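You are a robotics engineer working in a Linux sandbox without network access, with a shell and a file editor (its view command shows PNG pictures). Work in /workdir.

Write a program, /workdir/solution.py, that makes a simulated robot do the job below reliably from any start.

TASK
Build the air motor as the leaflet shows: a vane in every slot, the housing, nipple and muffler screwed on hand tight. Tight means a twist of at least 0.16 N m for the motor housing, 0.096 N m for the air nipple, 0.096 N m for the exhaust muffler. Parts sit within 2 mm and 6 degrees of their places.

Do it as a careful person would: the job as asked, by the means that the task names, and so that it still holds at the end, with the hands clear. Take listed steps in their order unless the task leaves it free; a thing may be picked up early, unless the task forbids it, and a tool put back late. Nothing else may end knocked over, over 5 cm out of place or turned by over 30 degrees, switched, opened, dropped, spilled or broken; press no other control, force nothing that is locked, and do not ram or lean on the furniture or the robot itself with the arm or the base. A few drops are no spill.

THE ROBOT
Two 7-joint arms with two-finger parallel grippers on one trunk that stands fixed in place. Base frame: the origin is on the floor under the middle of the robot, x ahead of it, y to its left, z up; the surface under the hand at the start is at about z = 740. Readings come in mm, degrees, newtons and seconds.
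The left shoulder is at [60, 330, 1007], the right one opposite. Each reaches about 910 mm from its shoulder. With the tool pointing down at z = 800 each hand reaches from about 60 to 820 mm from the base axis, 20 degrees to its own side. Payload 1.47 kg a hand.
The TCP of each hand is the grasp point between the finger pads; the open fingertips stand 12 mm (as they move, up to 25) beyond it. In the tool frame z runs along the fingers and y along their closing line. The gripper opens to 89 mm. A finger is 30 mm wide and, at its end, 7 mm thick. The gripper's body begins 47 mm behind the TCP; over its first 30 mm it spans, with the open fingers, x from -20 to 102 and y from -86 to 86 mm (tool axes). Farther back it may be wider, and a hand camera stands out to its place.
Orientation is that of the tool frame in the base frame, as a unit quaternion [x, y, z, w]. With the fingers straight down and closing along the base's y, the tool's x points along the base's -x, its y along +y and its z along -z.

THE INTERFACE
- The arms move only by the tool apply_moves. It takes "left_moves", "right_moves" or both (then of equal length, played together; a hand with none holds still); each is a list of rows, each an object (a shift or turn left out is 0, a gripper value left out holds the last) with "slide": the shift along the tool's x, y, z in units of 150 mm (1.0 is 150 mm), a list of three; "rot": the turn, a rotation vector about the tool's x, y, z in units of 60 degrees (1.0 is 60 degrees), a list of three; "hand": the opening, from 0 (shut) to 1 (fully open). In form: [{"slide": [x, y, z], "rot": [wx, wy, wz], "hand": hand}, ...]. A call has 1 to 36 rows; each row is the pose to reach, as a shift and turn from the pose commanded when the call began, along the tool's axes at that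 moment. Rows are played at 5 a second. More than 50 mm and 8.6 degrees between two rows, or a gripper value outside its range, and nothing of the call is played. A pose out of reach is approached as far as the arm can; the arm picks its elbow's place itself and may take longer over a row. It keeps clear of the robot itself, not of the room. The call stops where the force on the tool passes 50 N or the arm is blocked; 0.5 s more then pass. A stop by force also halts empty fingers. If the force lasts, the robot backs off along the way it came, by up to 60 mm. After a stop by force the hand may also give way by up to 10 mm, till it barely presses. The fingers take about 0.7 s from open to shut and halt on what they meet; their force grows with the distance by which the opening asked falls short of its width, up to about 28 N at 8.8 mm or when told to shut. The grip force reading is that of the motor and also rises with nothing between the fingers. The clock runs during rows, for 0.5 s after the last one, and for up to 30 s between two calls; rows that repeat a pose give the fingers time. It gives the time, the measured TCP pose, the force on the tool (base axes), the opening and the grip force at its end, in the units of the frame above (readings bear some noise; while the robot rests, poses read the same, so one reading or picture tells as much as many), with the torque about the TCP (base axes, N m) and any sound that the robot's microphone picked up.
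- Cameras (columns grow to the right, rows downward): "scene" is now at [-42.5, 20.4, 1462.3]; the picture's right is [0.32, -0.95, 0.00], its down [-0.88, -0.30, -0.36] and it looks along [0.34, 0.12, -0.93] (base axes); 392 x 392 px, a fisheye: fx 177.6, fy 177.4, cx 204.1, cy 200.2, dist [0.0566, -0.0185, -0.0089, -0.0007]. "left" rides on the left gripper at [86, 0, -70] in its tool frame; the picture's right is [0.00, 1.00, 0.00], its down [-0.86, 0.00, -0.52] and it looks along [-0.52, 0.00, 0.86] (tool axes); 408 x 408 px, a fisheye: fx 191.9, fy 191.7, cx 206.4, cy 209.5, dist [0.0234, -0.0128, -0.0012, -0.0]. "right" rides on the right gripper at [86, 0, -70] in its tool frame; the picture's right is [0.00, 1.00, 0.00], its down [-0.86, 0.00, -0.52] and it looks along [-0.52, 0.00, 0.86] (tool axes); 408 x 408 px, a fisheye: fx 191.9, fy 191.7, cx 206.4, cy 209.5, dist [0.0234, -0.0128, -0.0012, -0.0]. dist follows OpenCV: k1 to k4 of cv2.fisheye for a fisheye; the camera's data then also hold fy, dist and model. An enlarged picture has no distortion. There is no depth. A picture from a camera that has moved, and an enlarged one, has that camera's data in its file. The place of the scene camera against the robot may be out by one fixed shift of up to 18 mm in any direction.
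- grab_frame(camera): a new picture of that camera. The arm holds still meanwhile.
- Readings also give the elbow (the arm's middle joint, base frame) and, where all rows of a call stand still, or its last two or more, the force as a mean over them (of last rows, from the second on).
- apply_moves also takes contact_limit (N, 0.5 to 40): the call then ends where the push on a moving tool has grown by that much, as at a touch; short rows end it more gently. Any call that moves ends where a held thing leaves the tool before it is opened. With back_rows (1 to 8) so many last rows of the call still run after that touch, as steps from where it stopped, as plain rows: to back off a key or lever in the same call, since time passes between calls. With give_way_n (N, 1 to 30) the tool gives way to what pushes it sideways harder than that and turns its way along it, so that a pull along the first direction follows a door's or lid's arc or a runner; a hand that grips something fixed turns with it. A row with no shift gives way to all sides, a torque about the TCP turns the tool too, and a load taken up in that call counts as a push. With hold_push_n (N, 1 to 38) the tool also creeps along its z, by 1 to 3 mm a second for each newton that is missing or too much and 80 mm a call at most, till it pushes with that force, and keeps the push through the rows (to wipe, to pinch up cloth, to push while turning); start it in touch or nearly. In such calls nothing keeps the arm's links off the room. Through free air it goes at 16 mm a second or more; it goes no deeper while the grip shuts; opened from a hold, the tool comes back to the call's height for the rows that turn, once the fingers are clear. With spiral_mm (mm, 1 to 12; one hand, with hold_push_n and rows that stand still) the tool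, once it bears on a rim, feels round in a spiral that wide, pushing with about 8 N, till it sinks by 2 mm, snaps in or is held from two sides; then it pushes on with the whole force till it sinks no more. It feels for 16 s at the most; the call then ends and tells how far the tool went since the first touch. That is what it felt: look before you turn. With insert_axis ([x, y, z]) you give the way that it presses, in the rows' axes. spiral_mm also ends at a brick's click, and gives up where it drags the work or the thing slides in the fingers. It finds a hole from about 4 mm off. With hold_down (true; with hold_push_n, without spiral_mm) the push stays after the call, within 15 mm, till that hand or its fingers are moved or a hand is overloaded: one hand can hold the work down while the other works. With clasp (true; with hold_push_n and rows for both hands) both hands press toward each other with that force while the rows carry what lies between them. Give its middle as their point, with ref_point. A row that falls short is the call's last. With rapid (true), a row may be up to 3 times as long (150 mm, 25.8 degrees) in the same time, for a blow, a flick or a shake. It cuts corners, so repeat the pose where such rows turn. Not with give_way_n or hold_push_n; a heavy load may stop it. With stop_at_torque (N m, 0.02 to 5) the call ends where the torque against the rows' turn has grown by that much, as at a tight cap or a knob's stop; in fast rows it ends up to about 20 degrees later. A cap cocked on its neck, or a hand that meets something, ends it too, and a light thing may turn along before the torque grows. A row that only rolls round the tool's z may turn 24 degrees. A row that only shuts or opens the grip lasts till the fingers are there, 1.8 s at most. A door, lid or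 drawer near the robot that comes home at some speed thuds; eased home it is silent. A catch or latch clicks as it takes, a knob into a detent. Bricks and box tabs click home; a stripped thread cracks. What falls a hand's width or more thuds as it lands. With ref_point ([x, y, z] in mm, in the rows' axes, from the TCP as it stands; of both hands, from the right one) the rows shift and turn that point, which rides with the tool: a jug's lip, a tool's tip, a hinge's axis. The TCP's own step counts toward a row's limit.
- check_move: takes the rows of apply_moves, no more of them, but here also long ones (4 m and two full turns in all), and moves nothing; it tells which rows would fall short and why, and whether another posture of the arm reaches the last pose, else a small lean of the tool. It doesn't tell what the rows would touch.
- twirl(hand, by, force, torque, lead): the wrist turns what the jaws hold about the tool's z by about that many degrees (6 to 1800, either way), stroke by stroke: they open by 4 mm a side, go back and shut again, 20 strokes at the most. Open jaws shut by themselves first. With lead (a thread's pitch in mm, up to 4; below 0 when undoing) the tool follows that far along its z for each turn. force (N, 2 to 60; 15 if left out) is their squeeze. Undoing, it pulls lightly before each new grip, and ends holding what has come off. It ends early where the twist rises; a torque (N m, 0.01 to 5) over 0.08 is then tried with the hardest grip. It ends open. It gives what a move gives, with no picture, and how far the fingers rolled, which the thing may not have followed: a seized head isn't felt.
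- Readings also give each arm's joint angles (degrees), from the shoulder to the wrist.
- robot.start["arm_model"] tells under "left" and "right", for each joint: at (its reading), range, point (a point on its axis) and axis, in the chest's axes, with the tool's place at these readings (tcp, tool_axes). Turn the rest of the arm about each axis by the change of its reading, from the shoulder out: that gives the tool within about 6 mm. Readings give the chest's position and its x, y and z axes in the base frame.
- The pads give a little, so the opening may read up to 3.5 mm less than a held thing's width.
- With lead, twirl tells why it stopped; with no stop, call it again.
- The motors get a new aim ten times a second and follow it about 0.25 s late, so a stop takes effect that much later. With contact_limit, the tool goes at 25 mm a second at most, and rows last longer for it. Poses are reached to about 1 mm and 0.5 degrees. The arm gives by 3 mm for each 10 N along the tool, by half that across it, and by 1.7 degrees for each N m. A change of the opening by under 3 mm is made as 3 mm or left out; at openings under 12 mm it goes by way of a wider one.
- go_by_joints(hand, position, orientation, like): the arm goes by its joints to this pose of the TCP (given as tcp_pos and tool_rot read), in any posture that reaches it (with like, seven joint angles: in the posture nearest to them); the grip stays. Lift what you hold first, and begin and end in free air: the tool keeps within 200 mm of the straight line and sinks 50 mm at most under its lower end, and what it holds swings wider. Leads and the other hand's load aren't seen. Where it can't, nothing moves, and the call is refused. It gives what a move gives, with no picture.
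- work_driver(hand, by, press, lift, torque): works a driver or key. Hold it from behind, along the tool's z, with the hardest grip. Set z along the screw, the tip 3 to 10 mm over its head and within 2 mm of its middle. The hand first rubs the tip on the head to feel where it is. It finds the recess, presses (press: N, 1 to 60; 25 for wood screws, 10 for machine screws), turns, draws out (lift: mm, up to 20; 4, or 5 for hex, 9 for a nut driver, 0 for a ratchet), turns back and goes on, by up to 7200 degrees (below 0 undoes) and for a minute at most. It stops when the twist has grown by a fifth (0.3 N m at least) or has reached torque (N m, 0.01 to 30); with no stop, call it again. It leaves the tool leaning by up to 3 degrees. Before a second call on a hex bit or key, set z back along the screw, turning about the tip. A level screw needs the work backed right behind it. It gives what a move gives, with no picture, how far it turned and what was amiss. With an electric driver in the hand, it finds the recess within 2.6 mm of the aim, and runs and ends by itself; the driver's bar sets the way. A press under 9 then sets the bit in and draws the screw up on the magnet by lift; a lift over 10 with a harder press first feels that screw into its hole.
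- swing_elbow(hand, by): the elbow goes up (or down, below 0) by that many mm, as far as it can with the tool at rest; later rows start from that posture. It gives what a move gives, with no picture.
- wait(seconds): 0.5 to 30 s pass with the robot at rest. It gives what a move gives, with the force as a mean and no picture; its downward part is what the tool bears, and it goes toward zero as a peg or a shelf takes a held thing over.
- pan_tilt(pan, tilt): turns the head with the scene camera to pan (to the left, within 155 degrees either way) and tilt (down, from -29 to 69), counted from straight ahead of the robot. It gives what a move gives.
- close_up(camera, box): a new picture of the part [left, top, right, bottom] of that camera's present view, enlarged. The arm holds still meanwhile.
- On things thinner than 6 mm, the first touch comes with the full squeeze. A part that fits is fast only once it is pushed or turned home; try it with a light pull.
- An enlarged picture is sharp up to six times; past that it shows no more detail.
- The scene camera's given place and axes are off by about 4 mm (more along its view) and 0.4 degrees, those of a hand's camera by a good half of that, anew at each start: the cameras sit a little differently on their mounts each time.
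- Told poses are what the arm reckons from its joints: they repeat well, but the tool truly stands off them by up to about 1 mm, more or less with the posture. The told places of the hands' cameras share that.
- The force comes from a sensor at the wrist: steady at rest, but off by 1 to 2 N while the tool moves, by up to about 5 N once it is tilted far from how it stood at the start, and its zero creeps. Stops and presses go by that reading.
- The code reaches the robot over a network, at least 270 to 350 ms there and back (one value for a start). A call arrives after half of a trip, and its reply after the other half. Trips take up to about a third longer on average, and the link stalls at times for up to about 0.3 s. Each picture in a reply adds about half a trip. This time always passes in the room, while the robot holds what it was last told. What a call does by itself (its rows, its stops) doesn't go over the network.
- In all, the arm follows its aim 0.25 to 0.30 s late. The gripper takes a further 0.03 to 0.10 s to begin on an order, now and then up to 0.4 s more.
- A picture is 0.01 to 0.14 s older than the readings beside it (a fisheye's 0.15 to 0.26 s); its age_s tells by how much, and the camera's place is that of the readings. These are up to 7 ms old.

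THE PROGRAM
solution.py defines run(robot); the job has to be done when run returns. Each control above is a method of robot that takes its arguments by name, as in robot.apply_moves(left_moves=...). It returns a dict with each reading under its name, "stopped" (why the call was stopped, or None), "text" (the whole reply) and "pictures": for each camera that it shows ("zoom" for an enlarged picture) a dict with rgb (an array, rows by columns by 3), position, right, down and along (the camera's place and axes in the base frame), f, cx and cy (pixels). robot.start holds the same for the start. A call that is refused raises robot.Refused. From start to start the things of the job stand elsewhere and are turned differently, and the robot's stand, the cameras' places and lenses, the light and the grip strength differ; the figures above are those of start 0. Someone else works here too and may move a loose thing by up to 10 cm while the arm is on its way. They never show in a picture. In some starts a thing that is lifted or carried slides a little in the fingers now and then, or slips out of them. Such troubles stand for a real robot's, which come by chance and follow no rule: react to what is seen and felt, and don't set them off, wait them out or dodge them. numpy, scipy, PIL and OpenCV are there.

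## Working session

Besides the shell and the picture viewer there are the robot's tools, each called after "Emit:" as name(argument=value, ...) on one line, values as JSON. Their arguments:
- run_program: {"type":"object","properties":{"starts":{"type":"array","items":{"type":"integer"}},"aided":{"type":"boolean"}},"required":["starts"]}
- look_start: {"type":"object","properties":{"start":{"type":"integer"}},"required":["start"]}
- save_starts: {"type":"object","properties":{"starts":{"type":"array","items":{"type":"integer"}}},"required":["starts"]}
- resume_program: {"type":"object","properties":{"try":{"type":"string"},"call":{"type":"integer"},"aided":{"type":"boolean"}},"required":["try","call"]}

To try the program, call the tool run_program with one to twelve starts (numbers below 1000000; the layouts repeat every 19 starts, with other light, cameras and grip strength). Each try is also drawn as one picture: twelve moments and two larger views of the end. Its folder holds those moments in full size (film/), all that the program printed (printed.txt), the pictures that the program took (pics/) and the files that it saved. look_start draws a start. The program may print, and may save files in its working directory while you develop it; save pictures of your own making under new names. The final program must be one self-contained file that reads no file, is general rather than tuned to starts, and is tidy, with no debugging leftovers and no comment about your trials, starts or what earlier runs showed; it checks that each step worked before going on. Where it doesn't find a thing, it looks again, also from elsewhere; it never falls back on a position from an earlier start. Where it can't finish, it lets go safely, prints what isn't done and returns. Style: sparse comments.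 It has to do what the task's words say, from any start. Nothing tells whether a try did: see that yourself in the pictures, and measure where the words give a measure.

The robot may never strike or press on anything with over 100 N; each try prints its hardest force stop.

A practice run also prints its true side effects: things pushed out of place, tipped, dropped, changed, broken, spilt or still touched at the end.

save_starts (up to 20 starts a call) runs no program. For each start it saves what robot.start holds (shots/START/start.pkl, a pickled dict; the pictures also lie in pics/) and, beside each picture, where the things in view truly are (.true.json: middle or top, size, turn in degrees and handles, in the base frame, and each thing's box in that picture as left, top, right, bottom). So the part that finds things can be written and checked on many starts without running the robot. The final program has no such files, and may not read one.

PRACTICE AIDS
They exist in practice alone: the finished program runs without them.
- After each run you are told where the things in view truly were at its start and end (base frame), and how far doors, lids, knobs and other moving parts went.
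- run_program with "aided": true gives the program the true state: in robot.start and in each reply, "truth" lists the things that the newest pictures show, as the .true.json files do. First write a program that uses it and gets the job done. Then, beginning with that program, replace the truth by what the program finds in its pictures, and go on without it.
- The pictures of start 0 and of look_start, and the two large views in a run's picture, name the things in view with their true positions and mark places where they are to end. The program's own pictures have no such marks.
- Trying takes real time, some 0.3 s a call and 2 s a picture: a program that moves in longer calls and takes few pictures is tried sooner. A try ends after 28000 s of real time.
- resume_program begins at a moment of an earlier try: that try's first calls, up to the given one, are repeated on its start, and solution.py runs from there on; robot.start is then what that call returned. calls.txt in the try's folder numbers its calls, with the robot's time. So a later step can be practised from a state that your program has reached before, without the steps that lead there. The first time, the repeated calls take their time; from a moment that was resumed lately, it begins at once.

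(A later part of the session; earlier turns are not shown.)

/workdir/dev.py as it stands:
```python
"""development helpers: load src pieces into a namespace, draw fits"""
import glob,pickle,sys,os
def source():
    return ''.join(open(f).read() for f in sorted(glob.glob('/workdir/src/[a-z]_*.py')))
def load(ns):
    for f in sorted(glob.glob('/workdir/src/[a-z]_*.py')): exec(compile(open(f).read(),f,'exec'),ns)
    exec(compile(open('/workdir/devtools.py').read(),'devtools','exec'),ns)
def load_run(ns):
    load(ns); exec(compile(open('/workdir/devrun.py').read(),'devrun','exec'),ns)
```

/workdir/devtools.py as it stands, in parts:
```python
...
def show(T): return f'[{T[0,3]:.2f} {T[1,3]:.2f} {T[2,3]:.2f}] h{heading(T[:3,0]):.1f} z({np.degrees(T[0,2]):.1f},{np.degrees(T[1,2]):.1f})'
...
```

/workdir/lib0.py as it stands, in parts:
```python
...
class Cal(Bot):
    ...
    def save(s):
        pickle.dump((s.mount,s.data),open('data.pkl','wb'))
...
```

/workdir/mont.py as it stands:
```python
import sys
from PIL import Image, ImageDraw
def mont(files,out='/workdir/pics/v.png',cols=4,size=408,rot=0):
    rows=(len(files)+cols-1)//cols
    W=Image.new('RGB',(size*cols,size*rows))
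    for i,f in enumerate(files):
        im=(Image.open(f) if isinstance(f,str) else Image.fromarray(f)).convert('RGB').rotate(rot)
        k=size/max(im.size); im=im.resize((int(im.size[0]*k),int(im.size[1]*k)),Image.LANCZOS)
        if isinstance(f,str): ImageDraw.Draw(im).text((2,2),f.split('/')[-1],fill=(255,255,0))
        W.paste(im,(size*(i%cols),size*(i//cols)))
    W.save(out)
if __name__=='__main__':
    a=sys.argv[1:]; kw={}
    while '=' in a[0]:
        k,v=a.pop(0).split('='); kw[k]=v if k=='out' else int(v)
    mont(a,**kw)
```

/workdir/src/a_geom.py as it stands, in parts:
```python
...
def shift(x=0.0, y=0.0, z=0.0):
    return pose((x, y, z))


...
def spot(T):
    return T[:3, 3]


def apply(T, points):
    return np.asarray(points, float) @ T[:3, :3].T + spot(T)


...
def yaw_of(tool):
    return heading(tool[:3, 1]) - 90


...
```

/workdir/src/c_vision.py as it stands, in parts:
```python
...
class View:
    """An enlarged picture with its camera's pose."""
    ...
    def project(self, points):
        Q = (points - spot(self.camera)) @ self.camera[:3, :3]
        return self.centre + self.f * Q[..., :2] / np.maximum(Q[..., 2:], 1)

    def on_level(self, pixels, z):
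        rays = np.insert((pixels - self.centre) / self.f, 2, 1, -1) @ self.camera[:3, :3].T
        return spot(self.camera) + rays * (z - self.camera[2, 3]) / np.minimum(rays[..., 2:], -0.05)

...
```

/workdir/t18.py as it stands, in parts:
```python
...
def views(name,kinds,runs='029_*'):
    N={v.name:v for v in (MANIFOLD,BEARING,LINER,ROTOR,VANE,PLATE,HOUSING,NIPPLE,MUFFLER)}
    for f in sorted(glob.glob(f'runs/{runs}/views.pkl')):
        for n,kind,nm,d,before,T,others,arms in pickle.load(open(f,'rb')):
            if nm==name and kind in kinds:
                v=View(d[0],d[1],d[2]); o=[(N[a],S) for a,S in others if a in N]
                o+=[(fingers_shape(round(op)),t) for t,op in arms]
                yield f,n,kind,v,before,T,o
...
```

View /workdir/pics/v.png

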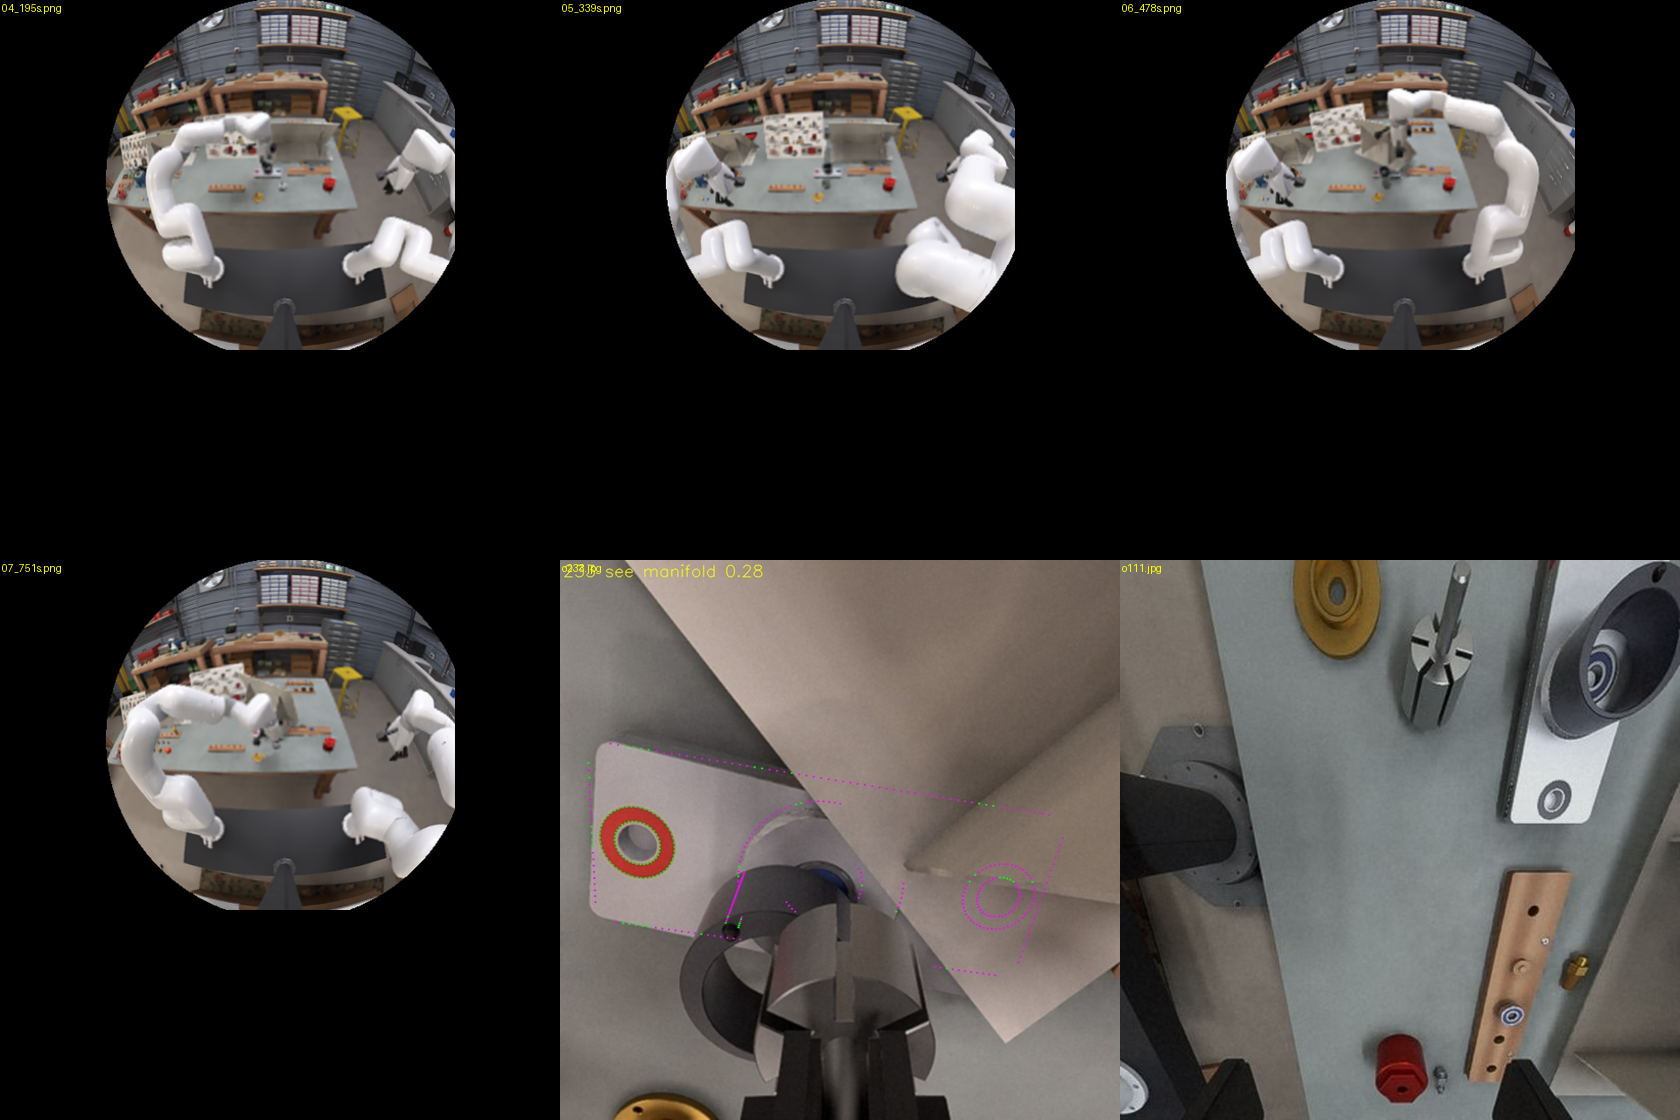

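```bash
cd /workdir && cat > t24.py <<'E'
import dev; dev.load(globals())
V=pickle.load(open('runs/032_start53/views.pkl','rb'))
for v in V:
    if 105<v[0]<224:
        if v[1]=='inspect':
            for d in v[3]: print(v[0],v[1],show(d[1]@inv(CAMERA_MOUNT)),'yaw',round(yaw_of(d[1]@inv(CAMERA_MOUNT))))
        elif v[1]=='overview': print(v[0],v[1],show(v[3][1]@inv(CAMERA_MOUNT)),'yaw',round(yaw_of(v[3][1]@inv(CAMERA_MOUNT))))
st=pickle.load(open('runs/032_start53/state102.pkl','rb'))
for n,L,c,e in st['things']: print(n,show(L),c)
print(st['start']['arm_model']['right'])
E
python3 t24.py; python3 mont.py cols=3 size=560 runs/032_start53/o112.jpg runs/032_start53/o169.jpg runs/032_start53/o182.jpg runs/032_start53/o191.jpg runs/032_start53/o194.jpg runs/032_start53/o207.jpg
```

```text
111 overview [480.36 -92.87 983.84] h89.9 z(-0.5,-0.2) yaw -90
126 inspect [518.74 -357.64 883.83] h90.4 z(0.0,0.0) yaw -90
126 inspect [398.70 -356.92 884.41] h89.9 z(-0.1,0.3) yaw -90
126 inspect [578.40 -297.14 884.92] h89.9 z(-0.1,0.1) yaw -90
136 inspect [602.48 86.08 883.70] h-89.9 z(0.1,0.2) yaw -270
136 inspect [483.58 86.59 884.81] h-90.1 z(-0.1,-0.0) yaw 90
136 inspect [663.98 26.29 884.41] h-90.1 z(-0.1,-0.0) yaw 90
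140 overview [398.50 -92.64 984.82] h90.1 z(-0.2,0.1) yaw -90
156 inspect [615.06 87.19 884.81] h-90.1 z(0.3,0.0) yaw 90
156 inspect [494.06 86.59 884.91] h-90.1 z(0.3,0.0) yaw 90
156 inspect [674.18 147.69 884.21] h-89.6 z(0.0,-0.0) yaw -270
165 inspect [607.78 128.99 884.51] h-90.1 z(-0.0,0.0) yaw 90
165 inspect [487.58 128.49 884.51] h-90.1 z(-0.0,0.0) yaw 90
165 inspect [667.88 69.49 885.01] h-90.1 z(-0.0,0.0) yaw 90
169 overview [567.03 -242.84 980.62] h90.1 z(0.1,0.1) yaw -90
182 inspect [376.59 -237.24 885.22] h90.1 z(-0.3,0.0) yaw -90
182 inspect [256.99 -237.34 884.52] h90.1 z(-0.3,0.0) yaw -90
182 inspect [437.21 -297.24 885.02] h90.1 z(-0.1,0.0) yaw -90
191 inspect [672.62 -471.73 885.92] h90.2 z(-0.1,0.1) yaw -90
191 inspect [552.12 -471.43 885.02] h90.2 z(-0.1,0.1) yaw -90
191 inspect [732.21 -411.96 884.54] h90.1 z(-0.1,-0.1) yaw -90
194 overview [565.85 -0.31 982.61] h89.6 z(0.8,0.4) yaw -90
207 overview [480.57 -93.85 983.72] h89.7 z(-0.3,0.0) yaw -90
223 inspect [516.67 174.48 884.41] h-90.1 z(0.0,0.1) yaw 90
223 inspect [396.47 174.18 884.61] h-90.3 z(0.0,0.1) yaw 90
223 inspect [576.98 114.39 884.21] h-89.8 z(0.0,0.1) yaw -270
MANIFOLD [620.15 79.99 740.29] h89.9 z(-0.0,0.1) None
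LEAFLET [766.60 321.47 740.00] h-1.5 z(0.0,0.0) None
VANE_RACK [510.35 326.29 739.99] h-0.1 z(-0.0,0.0) None
VANE [-0.00 -90.00 3.90] h-0.0 z(-0.0,0.0) 2
VANE [0.00 -54.00 3.90] h-0.0 z(-0.0,0.0) 2
VANE [0.00 -18.00 3.90] h-0.0 z(-0.0,0.0) 2
VANE [0.00 18.00 3.90] h-0.0 z(-0.0,0.0) 2
VANE [0.00 54.00 3.90] h-0.0 z(-0.0,0.0) 2
VANE [0.00 90.00 3.90] h-0.0 z(-0.0,0.0) 2
LEAFLET_BACK [726.60 -158.53 740.00] h0.0 z(0.0,0.0) None
BEARING_RACK [630.21 -176.01 739.99] h-0.0 z(0.0,-0.0) None
BEARING [-0.00 -0.00 26.00] h90.0 z(0.0,0.0) 0
BEARING [0.00 -13.50 24.00] h-0.0 z(-0.0,-0.0) 10
HOUSING [505.09 -270.75 739.99] h0.7 z(-0.0,-0.0) None
MUFFLER [700.07 -125.12 750.26] h-3.2 z(-3.3,-56.9) None
PLATE [450.45 127.45 739.96] h40.5 z(-0.0,0.0) None
ROTOR [499.20 -7.22 740.00] h48.7 z(0.0,0.0) None
NIPPLE [564.65 -297.56 748.50] h3.9 z(3.9,-57.2) None
LINER [-0.00 0.00 34.00] h-0.0 z(-0.0,-0.0) 0
{'at': [85.79, -21.63, -50.61, 112.81, -16.75, 81.66, -140.12], 'range': [[-175.0, 175.0], [-116.0, 118.0], [-175.0, 175.0], [-3.0, 181.0], [-175.0, 175.0], [-95.0, 178.0], [-175.0, 175.0]], 'point': [[60.0, -330.0, 0.0], [60.0, -330.0, 0.0], [52.1, -437.7, 272.4], [94.8, -409.8, 284.7], [377.9, -203.4, 308.5], [377.9, -203.4, 308.5], [436.4, -154.8, 211.5]], 'axis': [[0.0, 0.0, 1.0], [-0.9973, 0.0734, 0.0], [-0.027, -0.3676, 0.9296], [-0.5802, 0.7631, 0.2848], [0.7609, 0.6325, -0.1448], [-0.6393, 0.7689, -0.0004], [0.0004, -0.0001, -1.0]], 'slides': [False, False, False, False, False, False, False], 'tcp': [436.5, -154.9, 61.7], 'tool_axes': [[-1.0, 0.0024, -0.0004], [0.0024, 1.0, -0.0001], [0.0004, -0.0001, -1.0]]}
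```

View /workdir/pics/v.png

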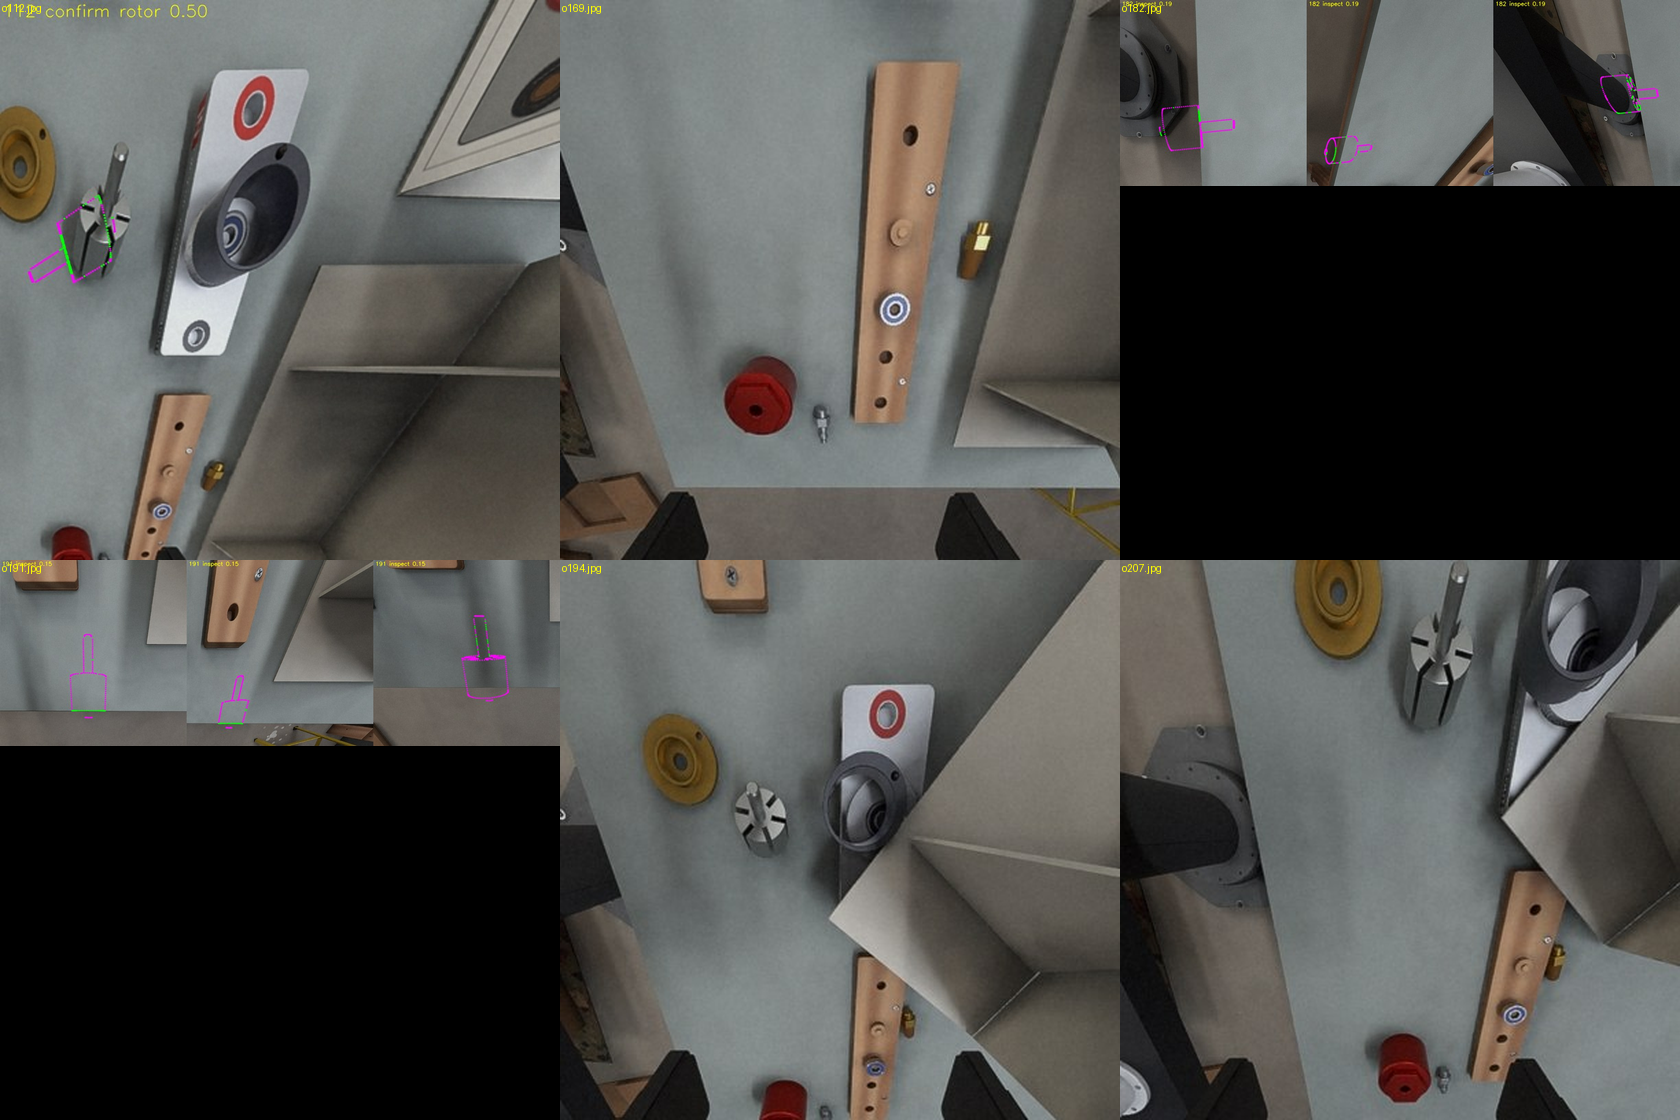

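```bash
cd /workdir && cat > t24.py <<'E'
import dev; dev.load(globals())
V=pickle.load(open('runs/032_start53/views.pkl','rb'))
S=shift(726.6,-158.5,740)
ims=[]
for v in V:
    if v[0] in(112,116,140,169,172,173):
        view=View(*v[3]); im=cv2.resize(view.rgb,None,fx=2,fy=2,interpolation=cv2.INTER_CUBIC)
        for y in(-135,135):
          for lean,col in((0.8,(255,0,0)),(0.4,(0,255,0)),(0.0,(0,0,255))):
            P=apply(S,[(lean*c,y,c) for c in range(0,271,10)])
            for k,p in enumerate(view.project(P)): cv2.circle(im,tuple((p*2).astype(int).tolist()),4 if k%5==0 else 1,col,-1)
        Image.fromarray(im).save(f'pics/g{v[0]}.png'); ims.append(v[0])
print(ims)
E
python3 t24.py; python3 mont.py cols=3 size=560 pics/g1{12,16,40,69,72,73}.png; cat shots/0/pics/000_scene.true.json | python3 -c "
import json,sys
d=json.load(sys.stdin)
for t in (d if isinstance(d,list) else d.get('things',d)):
    if 'leaf' in str(t): print(t)"
```

```text
[112, 116, 140, 169, 172, 173]
```

View /workdir/pics/v.png

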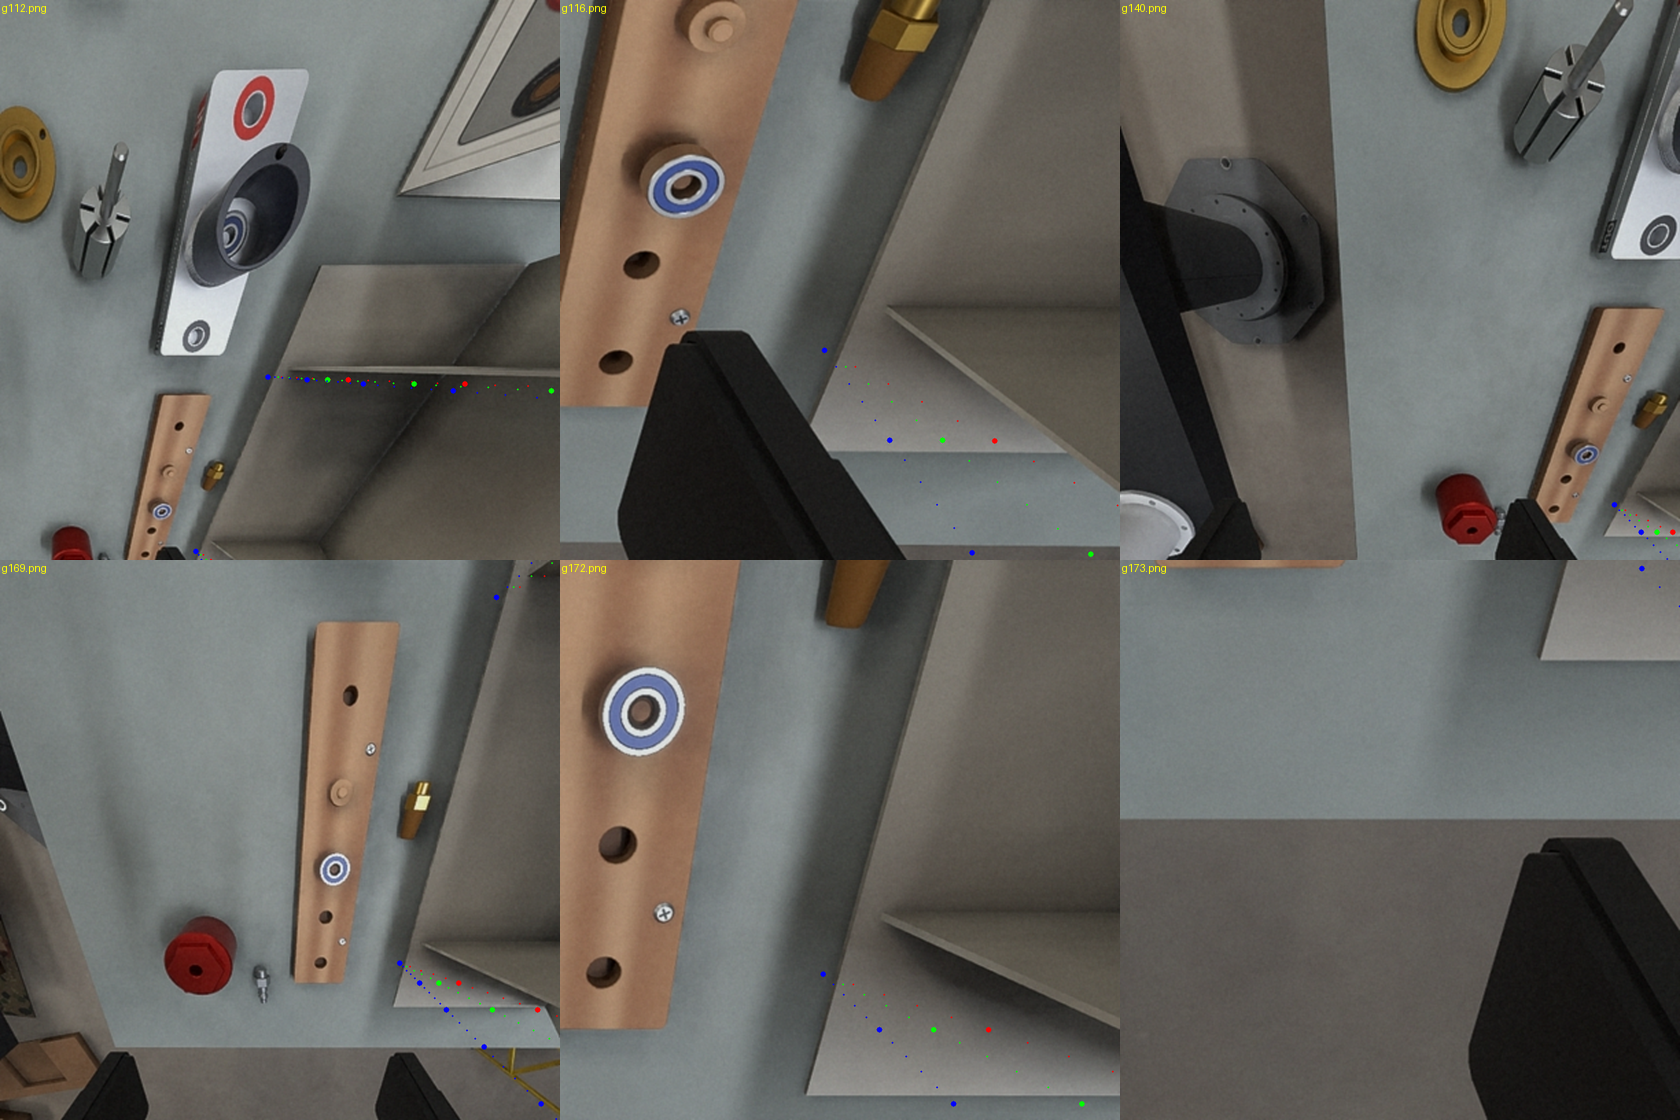

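```bash
cd /workdir && cat > t24.py <<'E'
import dev; dev.load(globals())
V={v[0]:View(*v[3]) for v in pickle.load(open('runs/032_start53/views.pkl','rb')) if v[0] in(112,116,169,172)}
k=408/560
def ray(v,p): 
    p=np.array(p)*k; return spot(v.camera), v.camera[:3,:3]@np.r_[(p-v.centre)/v.f,1]
for n,tipp,far in((116,(328,308),(560,483)),(169,(425,383),(560,443)),(172,(322,356),(560,463))):
    v=V[n]; P=v.on_level(np.array(tipp)*k,744); o,d=ray(v,far); Q=o+d*(P[1]-o[1])/d[1]; print(n,P,Q,(Q[0]-P[0])/(Q[2]-P[2]))
v=V[112]
for p in((320,266),(527,264),(398,194),(290,370),(455,368)): print(v.on_level(np.array(p)*k,744))
print(V[169].on_level(np.array((395,445))*k,744),V[169].on_level(np.array((545,446))*k,744))
E
python3 t24.py; ls shots/0/pics; python3 -c "
import json
d=json.load(open('/workdir/shots/0/pics/000_scene.true.json'))
for t in (d if isinstance(d,list) else d.get('things',d)): print(str(t)[:250])"
```

```text
116 [ 742.17 -266.72  744.  ] [ 769.41 -266.72  832.7 ] 0.3070500856477126
169 [ 746.77 -267.55  744.  ] [ 784.35 -267.55  871.28] 0.2952238366622355
172 [ 741.62 -266.77  744.  ] [ 769.06 -266.77  837.  ] 0.2950462318241722
[728.98  68.63 744.  ]
[920.22  69.18 744.  ]
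[768.73 112.43 744.  ]
[744.89 -16.54 744.  ]
[927.34 -14.88 744.  ]
[ 732.71 -348.47  744.  ] [ 921.88 -349.99  744.  ]
000_left.json
000_left.png
000_left.true.json
000_right.json
000_right.png
000_right.true.json
000_scene.json
000_scene.png
000_scene.true.json
{'name': 'motor bearing', 'centre': [680.0, -233.0, 768.0], 'size': [26.0, 26.0, 8.0], 'yaw': -90.0, 'tilt': 0, 'foot_top_z': [764.0, 772.0]}
{'name': 'motor bearing', 'centre': [680.0, -289.0, 768.0], 'size': [26.0, 26.0, 8.0], 'yaw': -90.0, 'tilt': 0, 'foot_top_z': [764.0, 772.0]}
{'name': 'cylinder liner', 'centre': [516.0, 429.0, 758.0], 'size': [58.0, 58.0, 36.0], 'yaw': -164.0, 'tilt': 0, 'foot_top_z': [740.0, 776.0], 'box': [158, 125, 171, 138]}
{'name': 'slotted rotor', 'centre': [559.0, -49.0, 780.0], 'size': [40.0, 40.0, 79.0], 'yaw': -48.0, 'tilt': 0, 'foot_top_z': [740.0, 820.0], 'box': [251, 140, 262, 154]}
{'name': 'rotor vane', 'centre': [560.0, 315.0, 762.0], 'size': [10.0, 3.0, 36.0], 'yaw': 0.0, 'tilt': 0, 'foot_top_z': [744.0, 779.0]}
{'name': 'rotor vane', 'centre': [560.0, 279.0, 762.0], 'size': [10.0, 3.0, 36.0], 'yaw': 0.0, 'tilt': 0, 'foot_top_z': [744.0, 779.0]}
{'name': 'rotor vane', 'centre': [560.0, 243.0, 762.0], 'size': [10.0, 3.0, 36.0], 'yaw': 0.0, 'tilt': 0, 'foot_top_z': [744.0, 779.0]}
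{'name': 'rotor vane', 'centre': [560.0, 207.0, 762.0], 'size': [10.0, 3.0, 36.0], 'yaw': 0.0, 'tilt': 0, 'foot_top_z': [744.0, 779.0]}
{'name': 'rotor vane', 'centre': [560.0, 171.0, 762.0], 'size': [10.0, 3.0, 36.0], 'yaw': 0.0, 'tilt': 0, 'foot_top_z': [744.0, 779.0]}
{'name': 'rotor vane', 'centre': [560.0, 135.0, 762.0], 'size': [10.0, 3.0, 36.0], 'yaw': 0.0, 'tilt': 0, 'foot_top_z': [744.0, 779.0]}
{'name': 'end plate', 'centre': [765.0, 365.0, 747.0], 'size': [58.0, 58.0, 14.0], 'yaw': 85.0, 'tilt': 0, 'foot_top_z': [740.0, 754.0], 'box': [188, 104, 198, 111]}
{'name': 'motor housing', 'centre': [468.0, -106.0, 774.0], 'size': [65.0, 65.0, 69.0], 'yaw': 153.0, 'tilt': 0, 'foot_top_z': [740.0, 809.0], 'box': [255, 156, 273, 175]}
{'name': 'air nipple', 'centre': [545.0, -195.0, 748.0], 'size': [20.0, 17.0, 44.0], 'yaw': 137.0, 'tilt': 90, 'foot_top_z': [740.0, 757.0]}
{'name': 'exhaust muffler', 'centre': [571.0, -130.0, 748.0], 'size': [20.0, 17.0, 42.0], 'yaw': -61.0, 'tilt': 96, 'foot_top_z': [738.0, 759.0]}
{'name': 'motor manifold', 'centre': [670.0, -20.0, 777.0], 'size': [164.0, 66.0, 75.0], 'yaw': -90.0, 'tilt': 0, 'foot_top_z': [740.0, 815.0], 'box': [238, 122, 271, 144]}
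```

```bash
cd /workdir && cat > t24.py <<'E'
import dev; dev.load(globals())
for v in pickle.load(open('runs/032_start53/views.pkl','rb')):
    if v[0] in(111,112,113,114,115,116,117,141,142): 
        w=View(*v[3]); print(v[0],w.f,w.centre,w.size,spot(w.camera),w.camera[:3,2],w.camera[:3,0],spot(v[4]), w.project(spot(v[4])+Z*38))
E
python3 t24.py; for f in runs/032_start53/pics/1{16,17,20,22}_zoom.json; do cat $f | tr -d '\n ' | cut -c1-600; echo; done; cat t18.py; cat runs/032_start52/log.txt | cut -c1-170 | awk '/vane 6/,0' | head -60
```

```text
111 211.8 [189.  326.3] 408 [ 481.17   -7.01 1053.72] [-0.01 -0.52 -0.85] [ 1.   -0.   -0.01] [499.2   -7.22 740.  ] [207.58 196.64]
112 171.7 [ 39.6 368. ] 408 [ 481.17   -7.01 1053.72] [-0.01 -0.52 -0.85] [ 1.   -0.   -0.01] [515.48  83.72 740.  ] [ 73.26 165.14]
113 455.7 [152.7 530.6] 408 [ 481.17   -7.01 1053.72] [-0.01 -0.52 -0.85] [ 1.   -0.   -0.01] [499.21  -7.21 740.  ] [192.69 251.62]
114 357.3 [-72.7 519.9] 408 [ 481.17   -7.01 1053.72] [-0.01 -0.52 -0.85] [ 1.   -0.   -0.01] [613.48   7.72 740.  ] [140.35 273.12]
115 482.0 [459.  490.5] 408 [ 481.17   -7.01 1053.72] [-0.01 -0.52 -0.85] [ 1.   -0.   -0.01] [371.48 -34.28 740.  ] [252.85 257.08]
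116 707.1 [-231.4  116.9] 408 [ 481.17   -7.01 1053.72] [-0.01 -0.52 -0.85] [ 1.   -0.   -0.01] [ 677.48 -220.28  740.  ] [177.32 195.63]
117 886.2 [  8.7 -21. ] 408 [ 481.17   -7.01 1053.72] [-0.01 -0.52 -0.85] [ 1.   -0.   -0.01] [ 555.48 -280.28  740.  ] [190.53 188.4 ]
141 208.8 [-40.1 447.7] 408 [ 398.67   -7.18 1055.19] [-0.   -0.52 -0.86] [ 1.  0. -0.] [514.28  82.81 740.  ] [ 88.03 206.01]
142 414.2 [-23.6 515. ] 408 [ 398.67   -7.18 1055.19] [-0.   -0.52 -0.86] [ 1.  0. -0.] [499.21  -7.21 740.  ] [154.   264.58]
{"position":[643.7,161.5,929.7],"right":[0.9662,-0.2578,0.001],"down":[-0.2209,-0.8262,0.5184],"along":[-0.1329,-0.5011,-0.8552],"f":532.2,"cx":201.7,"cy":74.2,"age_s":0.234}

{"position":[643.7,161.5,929.9],"right":[0.9662,-0.2578,0.0012],"down":[-0.221,-0.8262,0.5183],"along":[-0.1326,-0.5011,-0.8552],"f":371.5,"cx":205.0,"cy":247.1,"age_s":0.24}

{"position":[643.5,162.6,928.9],"right":[0.9661,-0.2581,-0.007],"down":[-0.2169,-0.8262,0.5199],"along":[-0.14,-0.5007,-0.8542],"f":532.2,"cx":201.7,"cy":74.2,"age_s":0.223}

{"position":[643.5,162.6,928.9],"right":[0.9661,-0.258,-0.007],"down":[-0.2169,-0.8262,0.5199],"along":[-0.1399,-0.5008,-0.8542],"f":371.5,"cx":202.2,"cy":247.2,"age_s":0.215}

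import dev; dev.load(globals())
import glob
def views(name,kinds,runs='029_*'):
    N={v.name:v for v in (MANIFOLD,BEARING,LINER,ROTOR,VANE,PLATE,HOUSING,NIPPLE,MUFFLER)}
    for f in sorted(glob.glob(f'runs/{runs}/views.pkl')):
        for n,kind,nm,d,before,T,others,arms in pickle.load(open(f,'rb')):
            if nm==name and kind in kinds:
                v=View(d[0],d[1],d[2]); o=[(N[a],S) for a,S in others if a in N]
                o+=[(fingers_shape(round(op)),t) for t,op in arms]
                yield f,n,kind,v,before,T,o
if __name__=='__main__':
    G=[]
    for f,n,kind,v,before,T,o in views('end plate',('see',)):
        if before[2,3]>800: G.append([[v],before,(1,1,0.2,.2,.2,3),o])
        elif norm(spot(T)-spot(before))<4: G.append([[v],T,(3,3,0.4,.2,.2,3),o])
    print(len(G))
    def build(p): return (Shape('end plate', 14.2, 28.9).tube(28.8, 0, 6, bore=5.4, outlined=False)
         .tube(17, 6, 13.4, bore=13.1).tube(16.2, 13, 14.2, bore=14, outlined=False)
         .ring(p['z1'], p['r1']).ring(6,p['r2']).ring(p['z3'], p['r3'], p['r4']).ring(6, 2.68, x=PIN_X).ring(p['z0'], p['r0']).ring(0,5.9))
    tune(build,dict(z1=6,r1=28.52,r2=5.9,z3=14.2,r3=16.13,r4=14.09,z0=0,r0=28.6),G,['r1','r2','z3','r3','r4','r0','z0'],(1,.6,.4))
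    for g in G: print(show(g[1]))
[215 512s] SEAT vane 6.83 7.6
[215 512s] ===== 5 vane 2
[215 512s] STATE 
[215 512s] plan vane left [418.98 380.24 796.03] h-0.0 z(0.0,-0.0) [542.35 86.14 835.34] h14.8 z(0.1,-0.1)
[218 522s] see vane 0.22 [415.08 378.97 743.88] h0.0 z(0.0,0.2) d [ 5.09 52.73  3.9 ] r [-0.2  0.   0. ]
[218 522s] TROUBLE the vane is not where it was
[229 539s] inspect vane 0.17 [390.78 392.55 761.82] h82.9 z(20.5,-17.7) seed [409.98 380.24 749.88]
[233 559s] confirm vane 0.00 [385.86 370.02 742.50] h-90.0 z(-0.0,28.6) d [-23.4  -7.6 -11.5] r [-23.5 -23.5 -87.8]
[234 559s] confirm vane 0.00 [385.38 411.75 741.71] h-94.6 z(1.6,19.5) d [-23.89  -2.17 -12.29] r [-16.5 -15.2 -93.5]
[238 587s] confirm vane 0.00 [385.76 376.01 741.37] h-82.9 z(-15.8,11.5) d [-23.68  -3.59 -12.63] r [  1.7 -21.7 -80.2]
[239 587s] confirm vane 0.00 [385.88 419.24 746.18] h-160.0 z(-9.8,26.9) d [-21.66   3.34  -7.82] r [   7.3  -41.5 -155.1]
[240 587s] confirm vane 0.00 [387.23 229.67 743.29] h-36.1 z(-15.8,11.5) d [ -2.88 -17.89   3.29] r [ -6.3 -19.3 -35.7]
[245 632s] confirm vane 0.00 [506.65 -76.11 755.41] h-179.1 z(-0.9,53.8) d [-24.43  -5.02   3.41] r [   0.8 -102.8 -146.8]
[246 632s] confirm vane 0.00 [506.98 -249.15 755.30] h-175.2 z(-4.1,49.4) d [-26.02 -12.76   3.3 ] r [   3.6  -87.9 -152.3]
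[247 632s] confirm vane 0.54 [532.34 -278.02 765.82] h-95.5 z(-20.4,20.2) d [ 1.26  8.35 13.82] r [  0.6 -33.4 -89.1]
[256 684s] inspect vane 0.21 [534.80 -285.05 759.61] h-127.1 z(-7.0,5.7) seed [ 532.34 -278.02  765.82]
[260 704s] confirm vane 0.78 [467.62 176.44 740.96] h-72.8 z(0.4,-0.0) d [-0.32 -7.62  0.96] r [ -0.2   0.3 -72.8]
[270 734s] inspect vane 0.62 [468.28 175.15 739.08] h110.6 z(0.3,-0.6) seed [467.62 176.44 740.96]
[270 734s] plan vane left [465.11 183.57 792.14] h110.6 z(0.0,-0.0) [503.56 96.64 835.25] h134.8 z(0.1,-0.1)
[273 760s] see vane 0.90 [468.74 174.70 740.00] h109.3 z(-0.1,-0.0) d [ 0.45 -0.45 -0.  ] r [ 0.  -0.1 -1.3]
[275 765s] down off [ 0.36 -0.09 -0.74] [ 0.  -0.2  0.1] F [0.9 0.2 0.7] 
[276 766s] grip off [ 0.36 -0.09 -0.64] [ 0.  -0.2  0.1] F [1.  0.1 0.8] 2.8 
[277 766s] STOP stopped in row 4 (left hand): the held thing left the tool; the commanded pose is now the measured one
[277 768s] TROUBLE the left arm stopped on its way: stopped in row 4 (left hand): the held thing left the tool; the commanded pose is now the measured one
[283 778s] confirm vane 0.76 [477.69 133.54 753.20] h-178.7 z(-2.5,55.4) d [ -0.52 -21.85  13.2 ] r [ -7.2 109.  140.7]
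[292 804s] inspect vane 0.77 [478.66 130.69 740.22] h-179.8 z(-0.2,57.3) seed [477.69 133.54 753.2 ]
[292 804s] TROUBLE no hand can get at the vane
[296 826s] confirm vane 0.78 [477.65 132.17 754.28] h-178.6 z(-2.5,53.8) d [ -0.07 -24.79  14.28] r [ -5.6 102.5 146.9]
[305 852s] inspect vane 0.79 [479.12 130.76 740.23] h-179.3 z(-0.7,57.3) seed [477.65 132.17 754.28]
[305 852s] TROUBLE no hand can get at the vane
[309 874s] confirm vane 0.75 [478.13 131.79 750.37] h-178.6 z(-2.5,54.5) d [ -1.66 -24.48  10.37] r [ -6.2 105.4 144.4]
[310 874s] confirm vane 0.00 [383.41 397.05 740.51] h87.7 z(19.6,-0.8) d [-15.18   8.04 -13.49] r [15.9 15.3 86.7]
[311 874s] confirm vane 0.00 [383.25 396.50 740.51] h87.7 z(19.6,-0.8) d [-22.98 -19.26 -13.49] r [15.9 15.3 86.7]
[320 927s] inspect vane 0.76 [479.16 130.68 739.78] h-179.1 z(-1.0,57.2) seed [478.13 131.79 750.37]
[320 927s] plan vane left [418.97 344.24 796.03] h-0.0 z(0.0,-0.0) [542.35 86.14 835.34] h14.8 z(0.1,-0.1)
[323 952s] see vane 0.86 [409.88 342.59 743.91] h0.2 z(0.0,0.1) d [-0.09 16.34  3.93] r [-0.1  0.   0.3]
[325 956s] down off [0.52 0.05 0.05] [-0.2  0.1  0.2] F [0.7 0.5 0.4] 
[326 957s] grip off [0.62 0.05 0.15] [-0.1  0.   0.2] F [0.6 0.2 0.4] 2.8 
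[329 965s] held vane 0.33 [509.68 89.94 835.70] h134.6 z(-0.4,0.4) d [-0.28  0.    0.03] r [ 0.  -0.4  0. ]
[330 965s] see manifold 0.97 [519.87 79.78 739.11] h90.1 z(-0.1,0.1) d [ 0.01 -0.42 -0.36] r [ 0.  -0.   0.2]
[331 965s] see rotor 0.97 [519.93 79.69 765.71] h-164.9 z(-0.1,0.2) d [-0.16 -0.1  26.6 ] r [-0.   0.   0.1]
[331 965s] align off [ 0.02 -0.07  0.07] [ 0.1 -0.  -0.5] F [0.3 0.3 0.7] 0.04 
[333 969s] see manifold 0.96 [519.56 79.82 739.22] h90.1 z(-0.1,0.1) d [-0.32  0.04  0.11] r [ 0. -0.  0.]
[334 969s] see rotor 0.91 [520.03 79.33 765.82] h-164.0 z(-0.1,0.1) d [-0.55 -0.53 26.59] r [-0.   0.   0.8]
[334 969s] align off [-0.08  0.67 -0.83] [ 0.1  0.  -0.9] F [0.6 0.5 0.4] 0.68 
[335 972s] lower off [-0.82  0.19 28.87] [0.1 0.  0.1] F [0.6 0.2 0.9] 43.96 stopped in row 4 (left hand): the force on the tool changed by as much as was asked; the comm
[337 974s] held vane 0.37 [510.07 89.59 819.69] h136.0 z(-0.4,0.3) d [-0.32 -0.    0.14] r [ 0.  -0.4  0. ]
[338 974s] see manifold 0.95 [519.75 79.35 739.35] h90.0 z(-0.1,0.1) d [ 0.2  -0.47  0.13] r [ 0.  -0.  -0.1]
[339 974s] see rotor 0.93 [519.65 79.31 765.95] h-164.7 z(-0.1,0.1) d [-0.09  0.04 26.6 ] r [ 0.  -0.  -0.5]
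[339 974s] align off [ 0.66 -0.02  5.52] [-0.2 -0.3  0.7] F [0.5 0.1 0.8] 1.01 
[340 980s] lower off [-0.07 -0.2   0.72] [ 0.1 -0.  -0.1] F [-0.1  0.3  2.7] 15.81 
[343 983s] see manifold 0.96 [519.65 79.58 739.46] h90.1 z(-0.2,0.1) d [-0.11  0.23  0.11] r [-0. -0.  0.]
[344 983s] see rotor 0.93 [520.24 79.12 766.06] h-164.7 z(-0.1,0.1) d [-0.51 -0.66 26.6 ] r [ 0.   0.  -0.1]
[345 983s] see vane 0.83 [510.28 89.50 774.28] h135.3 z(-0.6,0.5) d [  6.86 -12.61   8.26] r [-0.4 -0.5 -0. ]
[345 983s] SEAT vane 8.26 7.6
[345 983s] ===== 6 vane 3
[345 983s] STATE 
[345 983s] plan vane left [418.95 308.24 796.03] h-0.0 z(0.0,-0.0) [542.45 85.36 835.35] h15.3 z(0.1,-0.1)
[348 992s] see vane 0.83 [409.71 306.78 743.91] h0.3 z(-0.0,-0.0) d [ -0.25 -19.46   3.92] r [ 0.  -0.   0.3]
[350 997s] down off [ 0.6  -0.21 -0.45] [-0.1  0.   0.1] F [0.2 0.  0.7] 
```

```bash
cd /workdir && tail -22 runs/032_start52/log.txt | cut -c1-170; ls runs/032_start52/state*; python3 mont.py cols=1 size=1300 runs/032_start52/o292.jpg; python3 -c "
from PIL import Image
a=Image.open('/workdir/runs/032_start52/o292.jpg'); b=Image.open('/workdir/runs/032_start67/o291.jpg'); c=Image.open('/workdir/runs/032_start52/o282.jpg')
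im=Image.new('RGB',(1224+408,816)); im.paste(a,(0,0)); im.paste(b,(0,408)); im.paste(c.resize((408,408)),(1224,0)); im.paste(Image.open('/workdir/runs/032_start67/o282.jpg').resize((408,408)),(1224,408)); im.save('/workdir/pics/v.png')"
```

```text
[480 1273s] confirm vane 0.00 [384.52 369.80 740.69] h-91.2 z(7.2,6.8) d [-15.25 -21.62 -13.31] r [-11.1   0.2 -91.4]
[481 1273s] confirm vane 0.00 [384.44 390.13 740.69] h-91.2 z(7.2,6.8) d [-19.15 -24.22 -13.31] r [-11.1   0.2 -91.4]
[490 1309s] inspect vane 0.73 [478.84 130.53 739.30] h-179.2 z(-1.0,56.8) seed [477.24 131.99 755.14]
[493 1329s] see vane 0.00 [478.84 130.53 739.30] h-179.2 z(-1.0,56.8) d [0. 0. 0.] r [-0. -0. -0.]
[493 1329s] TROUBLE the vane is not where it was
[498 1339s] confirm vane 0.76 [477.29 132.67 757.45] h-179.0 z(-2.5,50.7) d [ -1.27 -22.56  17.45] r [ -5.5  92.4 153.2]
[507 1360s] inspect vane 0.78 [478.99 130.65 740.54] h-179.2 z(-0.8,57.3) seed [477.29 132.67 757.45]
[507 1360s] TROUBLE no hand can get at the vane
[511 1375s] confirm vane 0.77 [478.02 131.70 754.13] h-178.7 z(-2.5,53.8) d [ -1.63 -21.53  14.13] r [ -6.  102.5 146.6]
[520 1396s] inspect vane 0.73 [478.69 130.33 741.52] h-179.3 z(-0.7,57.3) seed [478.02 131.7  754.13]
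[520 1396s] TROUBLE no hand can get at the vane
[524 1411s] confirm vane 0.76 [477.42 132.02 756.53] h-178.7 z(-2.5,53.2) d [ -1.51 -22.84  16.53] r [ -5.6 100.5 148.1]
[533 1432s] inspect vane 0.76 [479.08 130.89 740.09] h-179.1 z(-1.0,57.3) seed [477.42 132.02 756.53]
[533 1432s] TROUBLE no hand can get at the vane
[537 1447s] confirm vane 0.75 [477.44 132.14 755.51] h-178.7 z(-2.3,53.4) d [ -1.72 -23.56  15.51] r [ -5.2 101.4 147.7]
[538 1447s] confirm vane 0.00 [386.57 274.68 741.36] h-77.0 z(10.9,16.3) d [-22.89   2.74 -12.64] r [-21.6  -2.1 -78. ]
[539 1447s] confirm vane 0.00 [385.35 386.13 740.69] h-91.2 z(7.2,6.8) d [-12.65 -13.82 -13.31] r [-11.1   0.2 -91.4]
[548 1485s] inspect vane 0.77 [479.34 130.50 739.49] h-179.6 z(-0.8,57.0) seed [477.44 132.14 755.51]
[548 1485s] TROUBLE no hand can get at the vane
[552 1502s] confirm vane 0.76 [478.36 131.90 751.55] h-178.7 z(-2.4,54.4) d [ -0.73 -21.49  11.55] r [ -5.8 104.7 145. ]
[561 1522s] inspect vane 0.73 [478.95 130.76 741.08] h-179.5 z(-0.5,57.3) seed [478.36 131.9  751.55]
[561 1522s] TROUBLE no hand can get at the vane
runs/032_start52/state0.pkl
runs/032_start52/state108.pkl
runs/032_start52/state126.pkl
runs/032_start52/state215.pkl
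runs/032_start52/state345.pkl
runs/032_start52/state366.pkl
runs/032_start52/state387.pkl
runs/032_start52/state407.pkl
runs/032_start52/state56.pkl
runs/032_start52/state88.pkl
```

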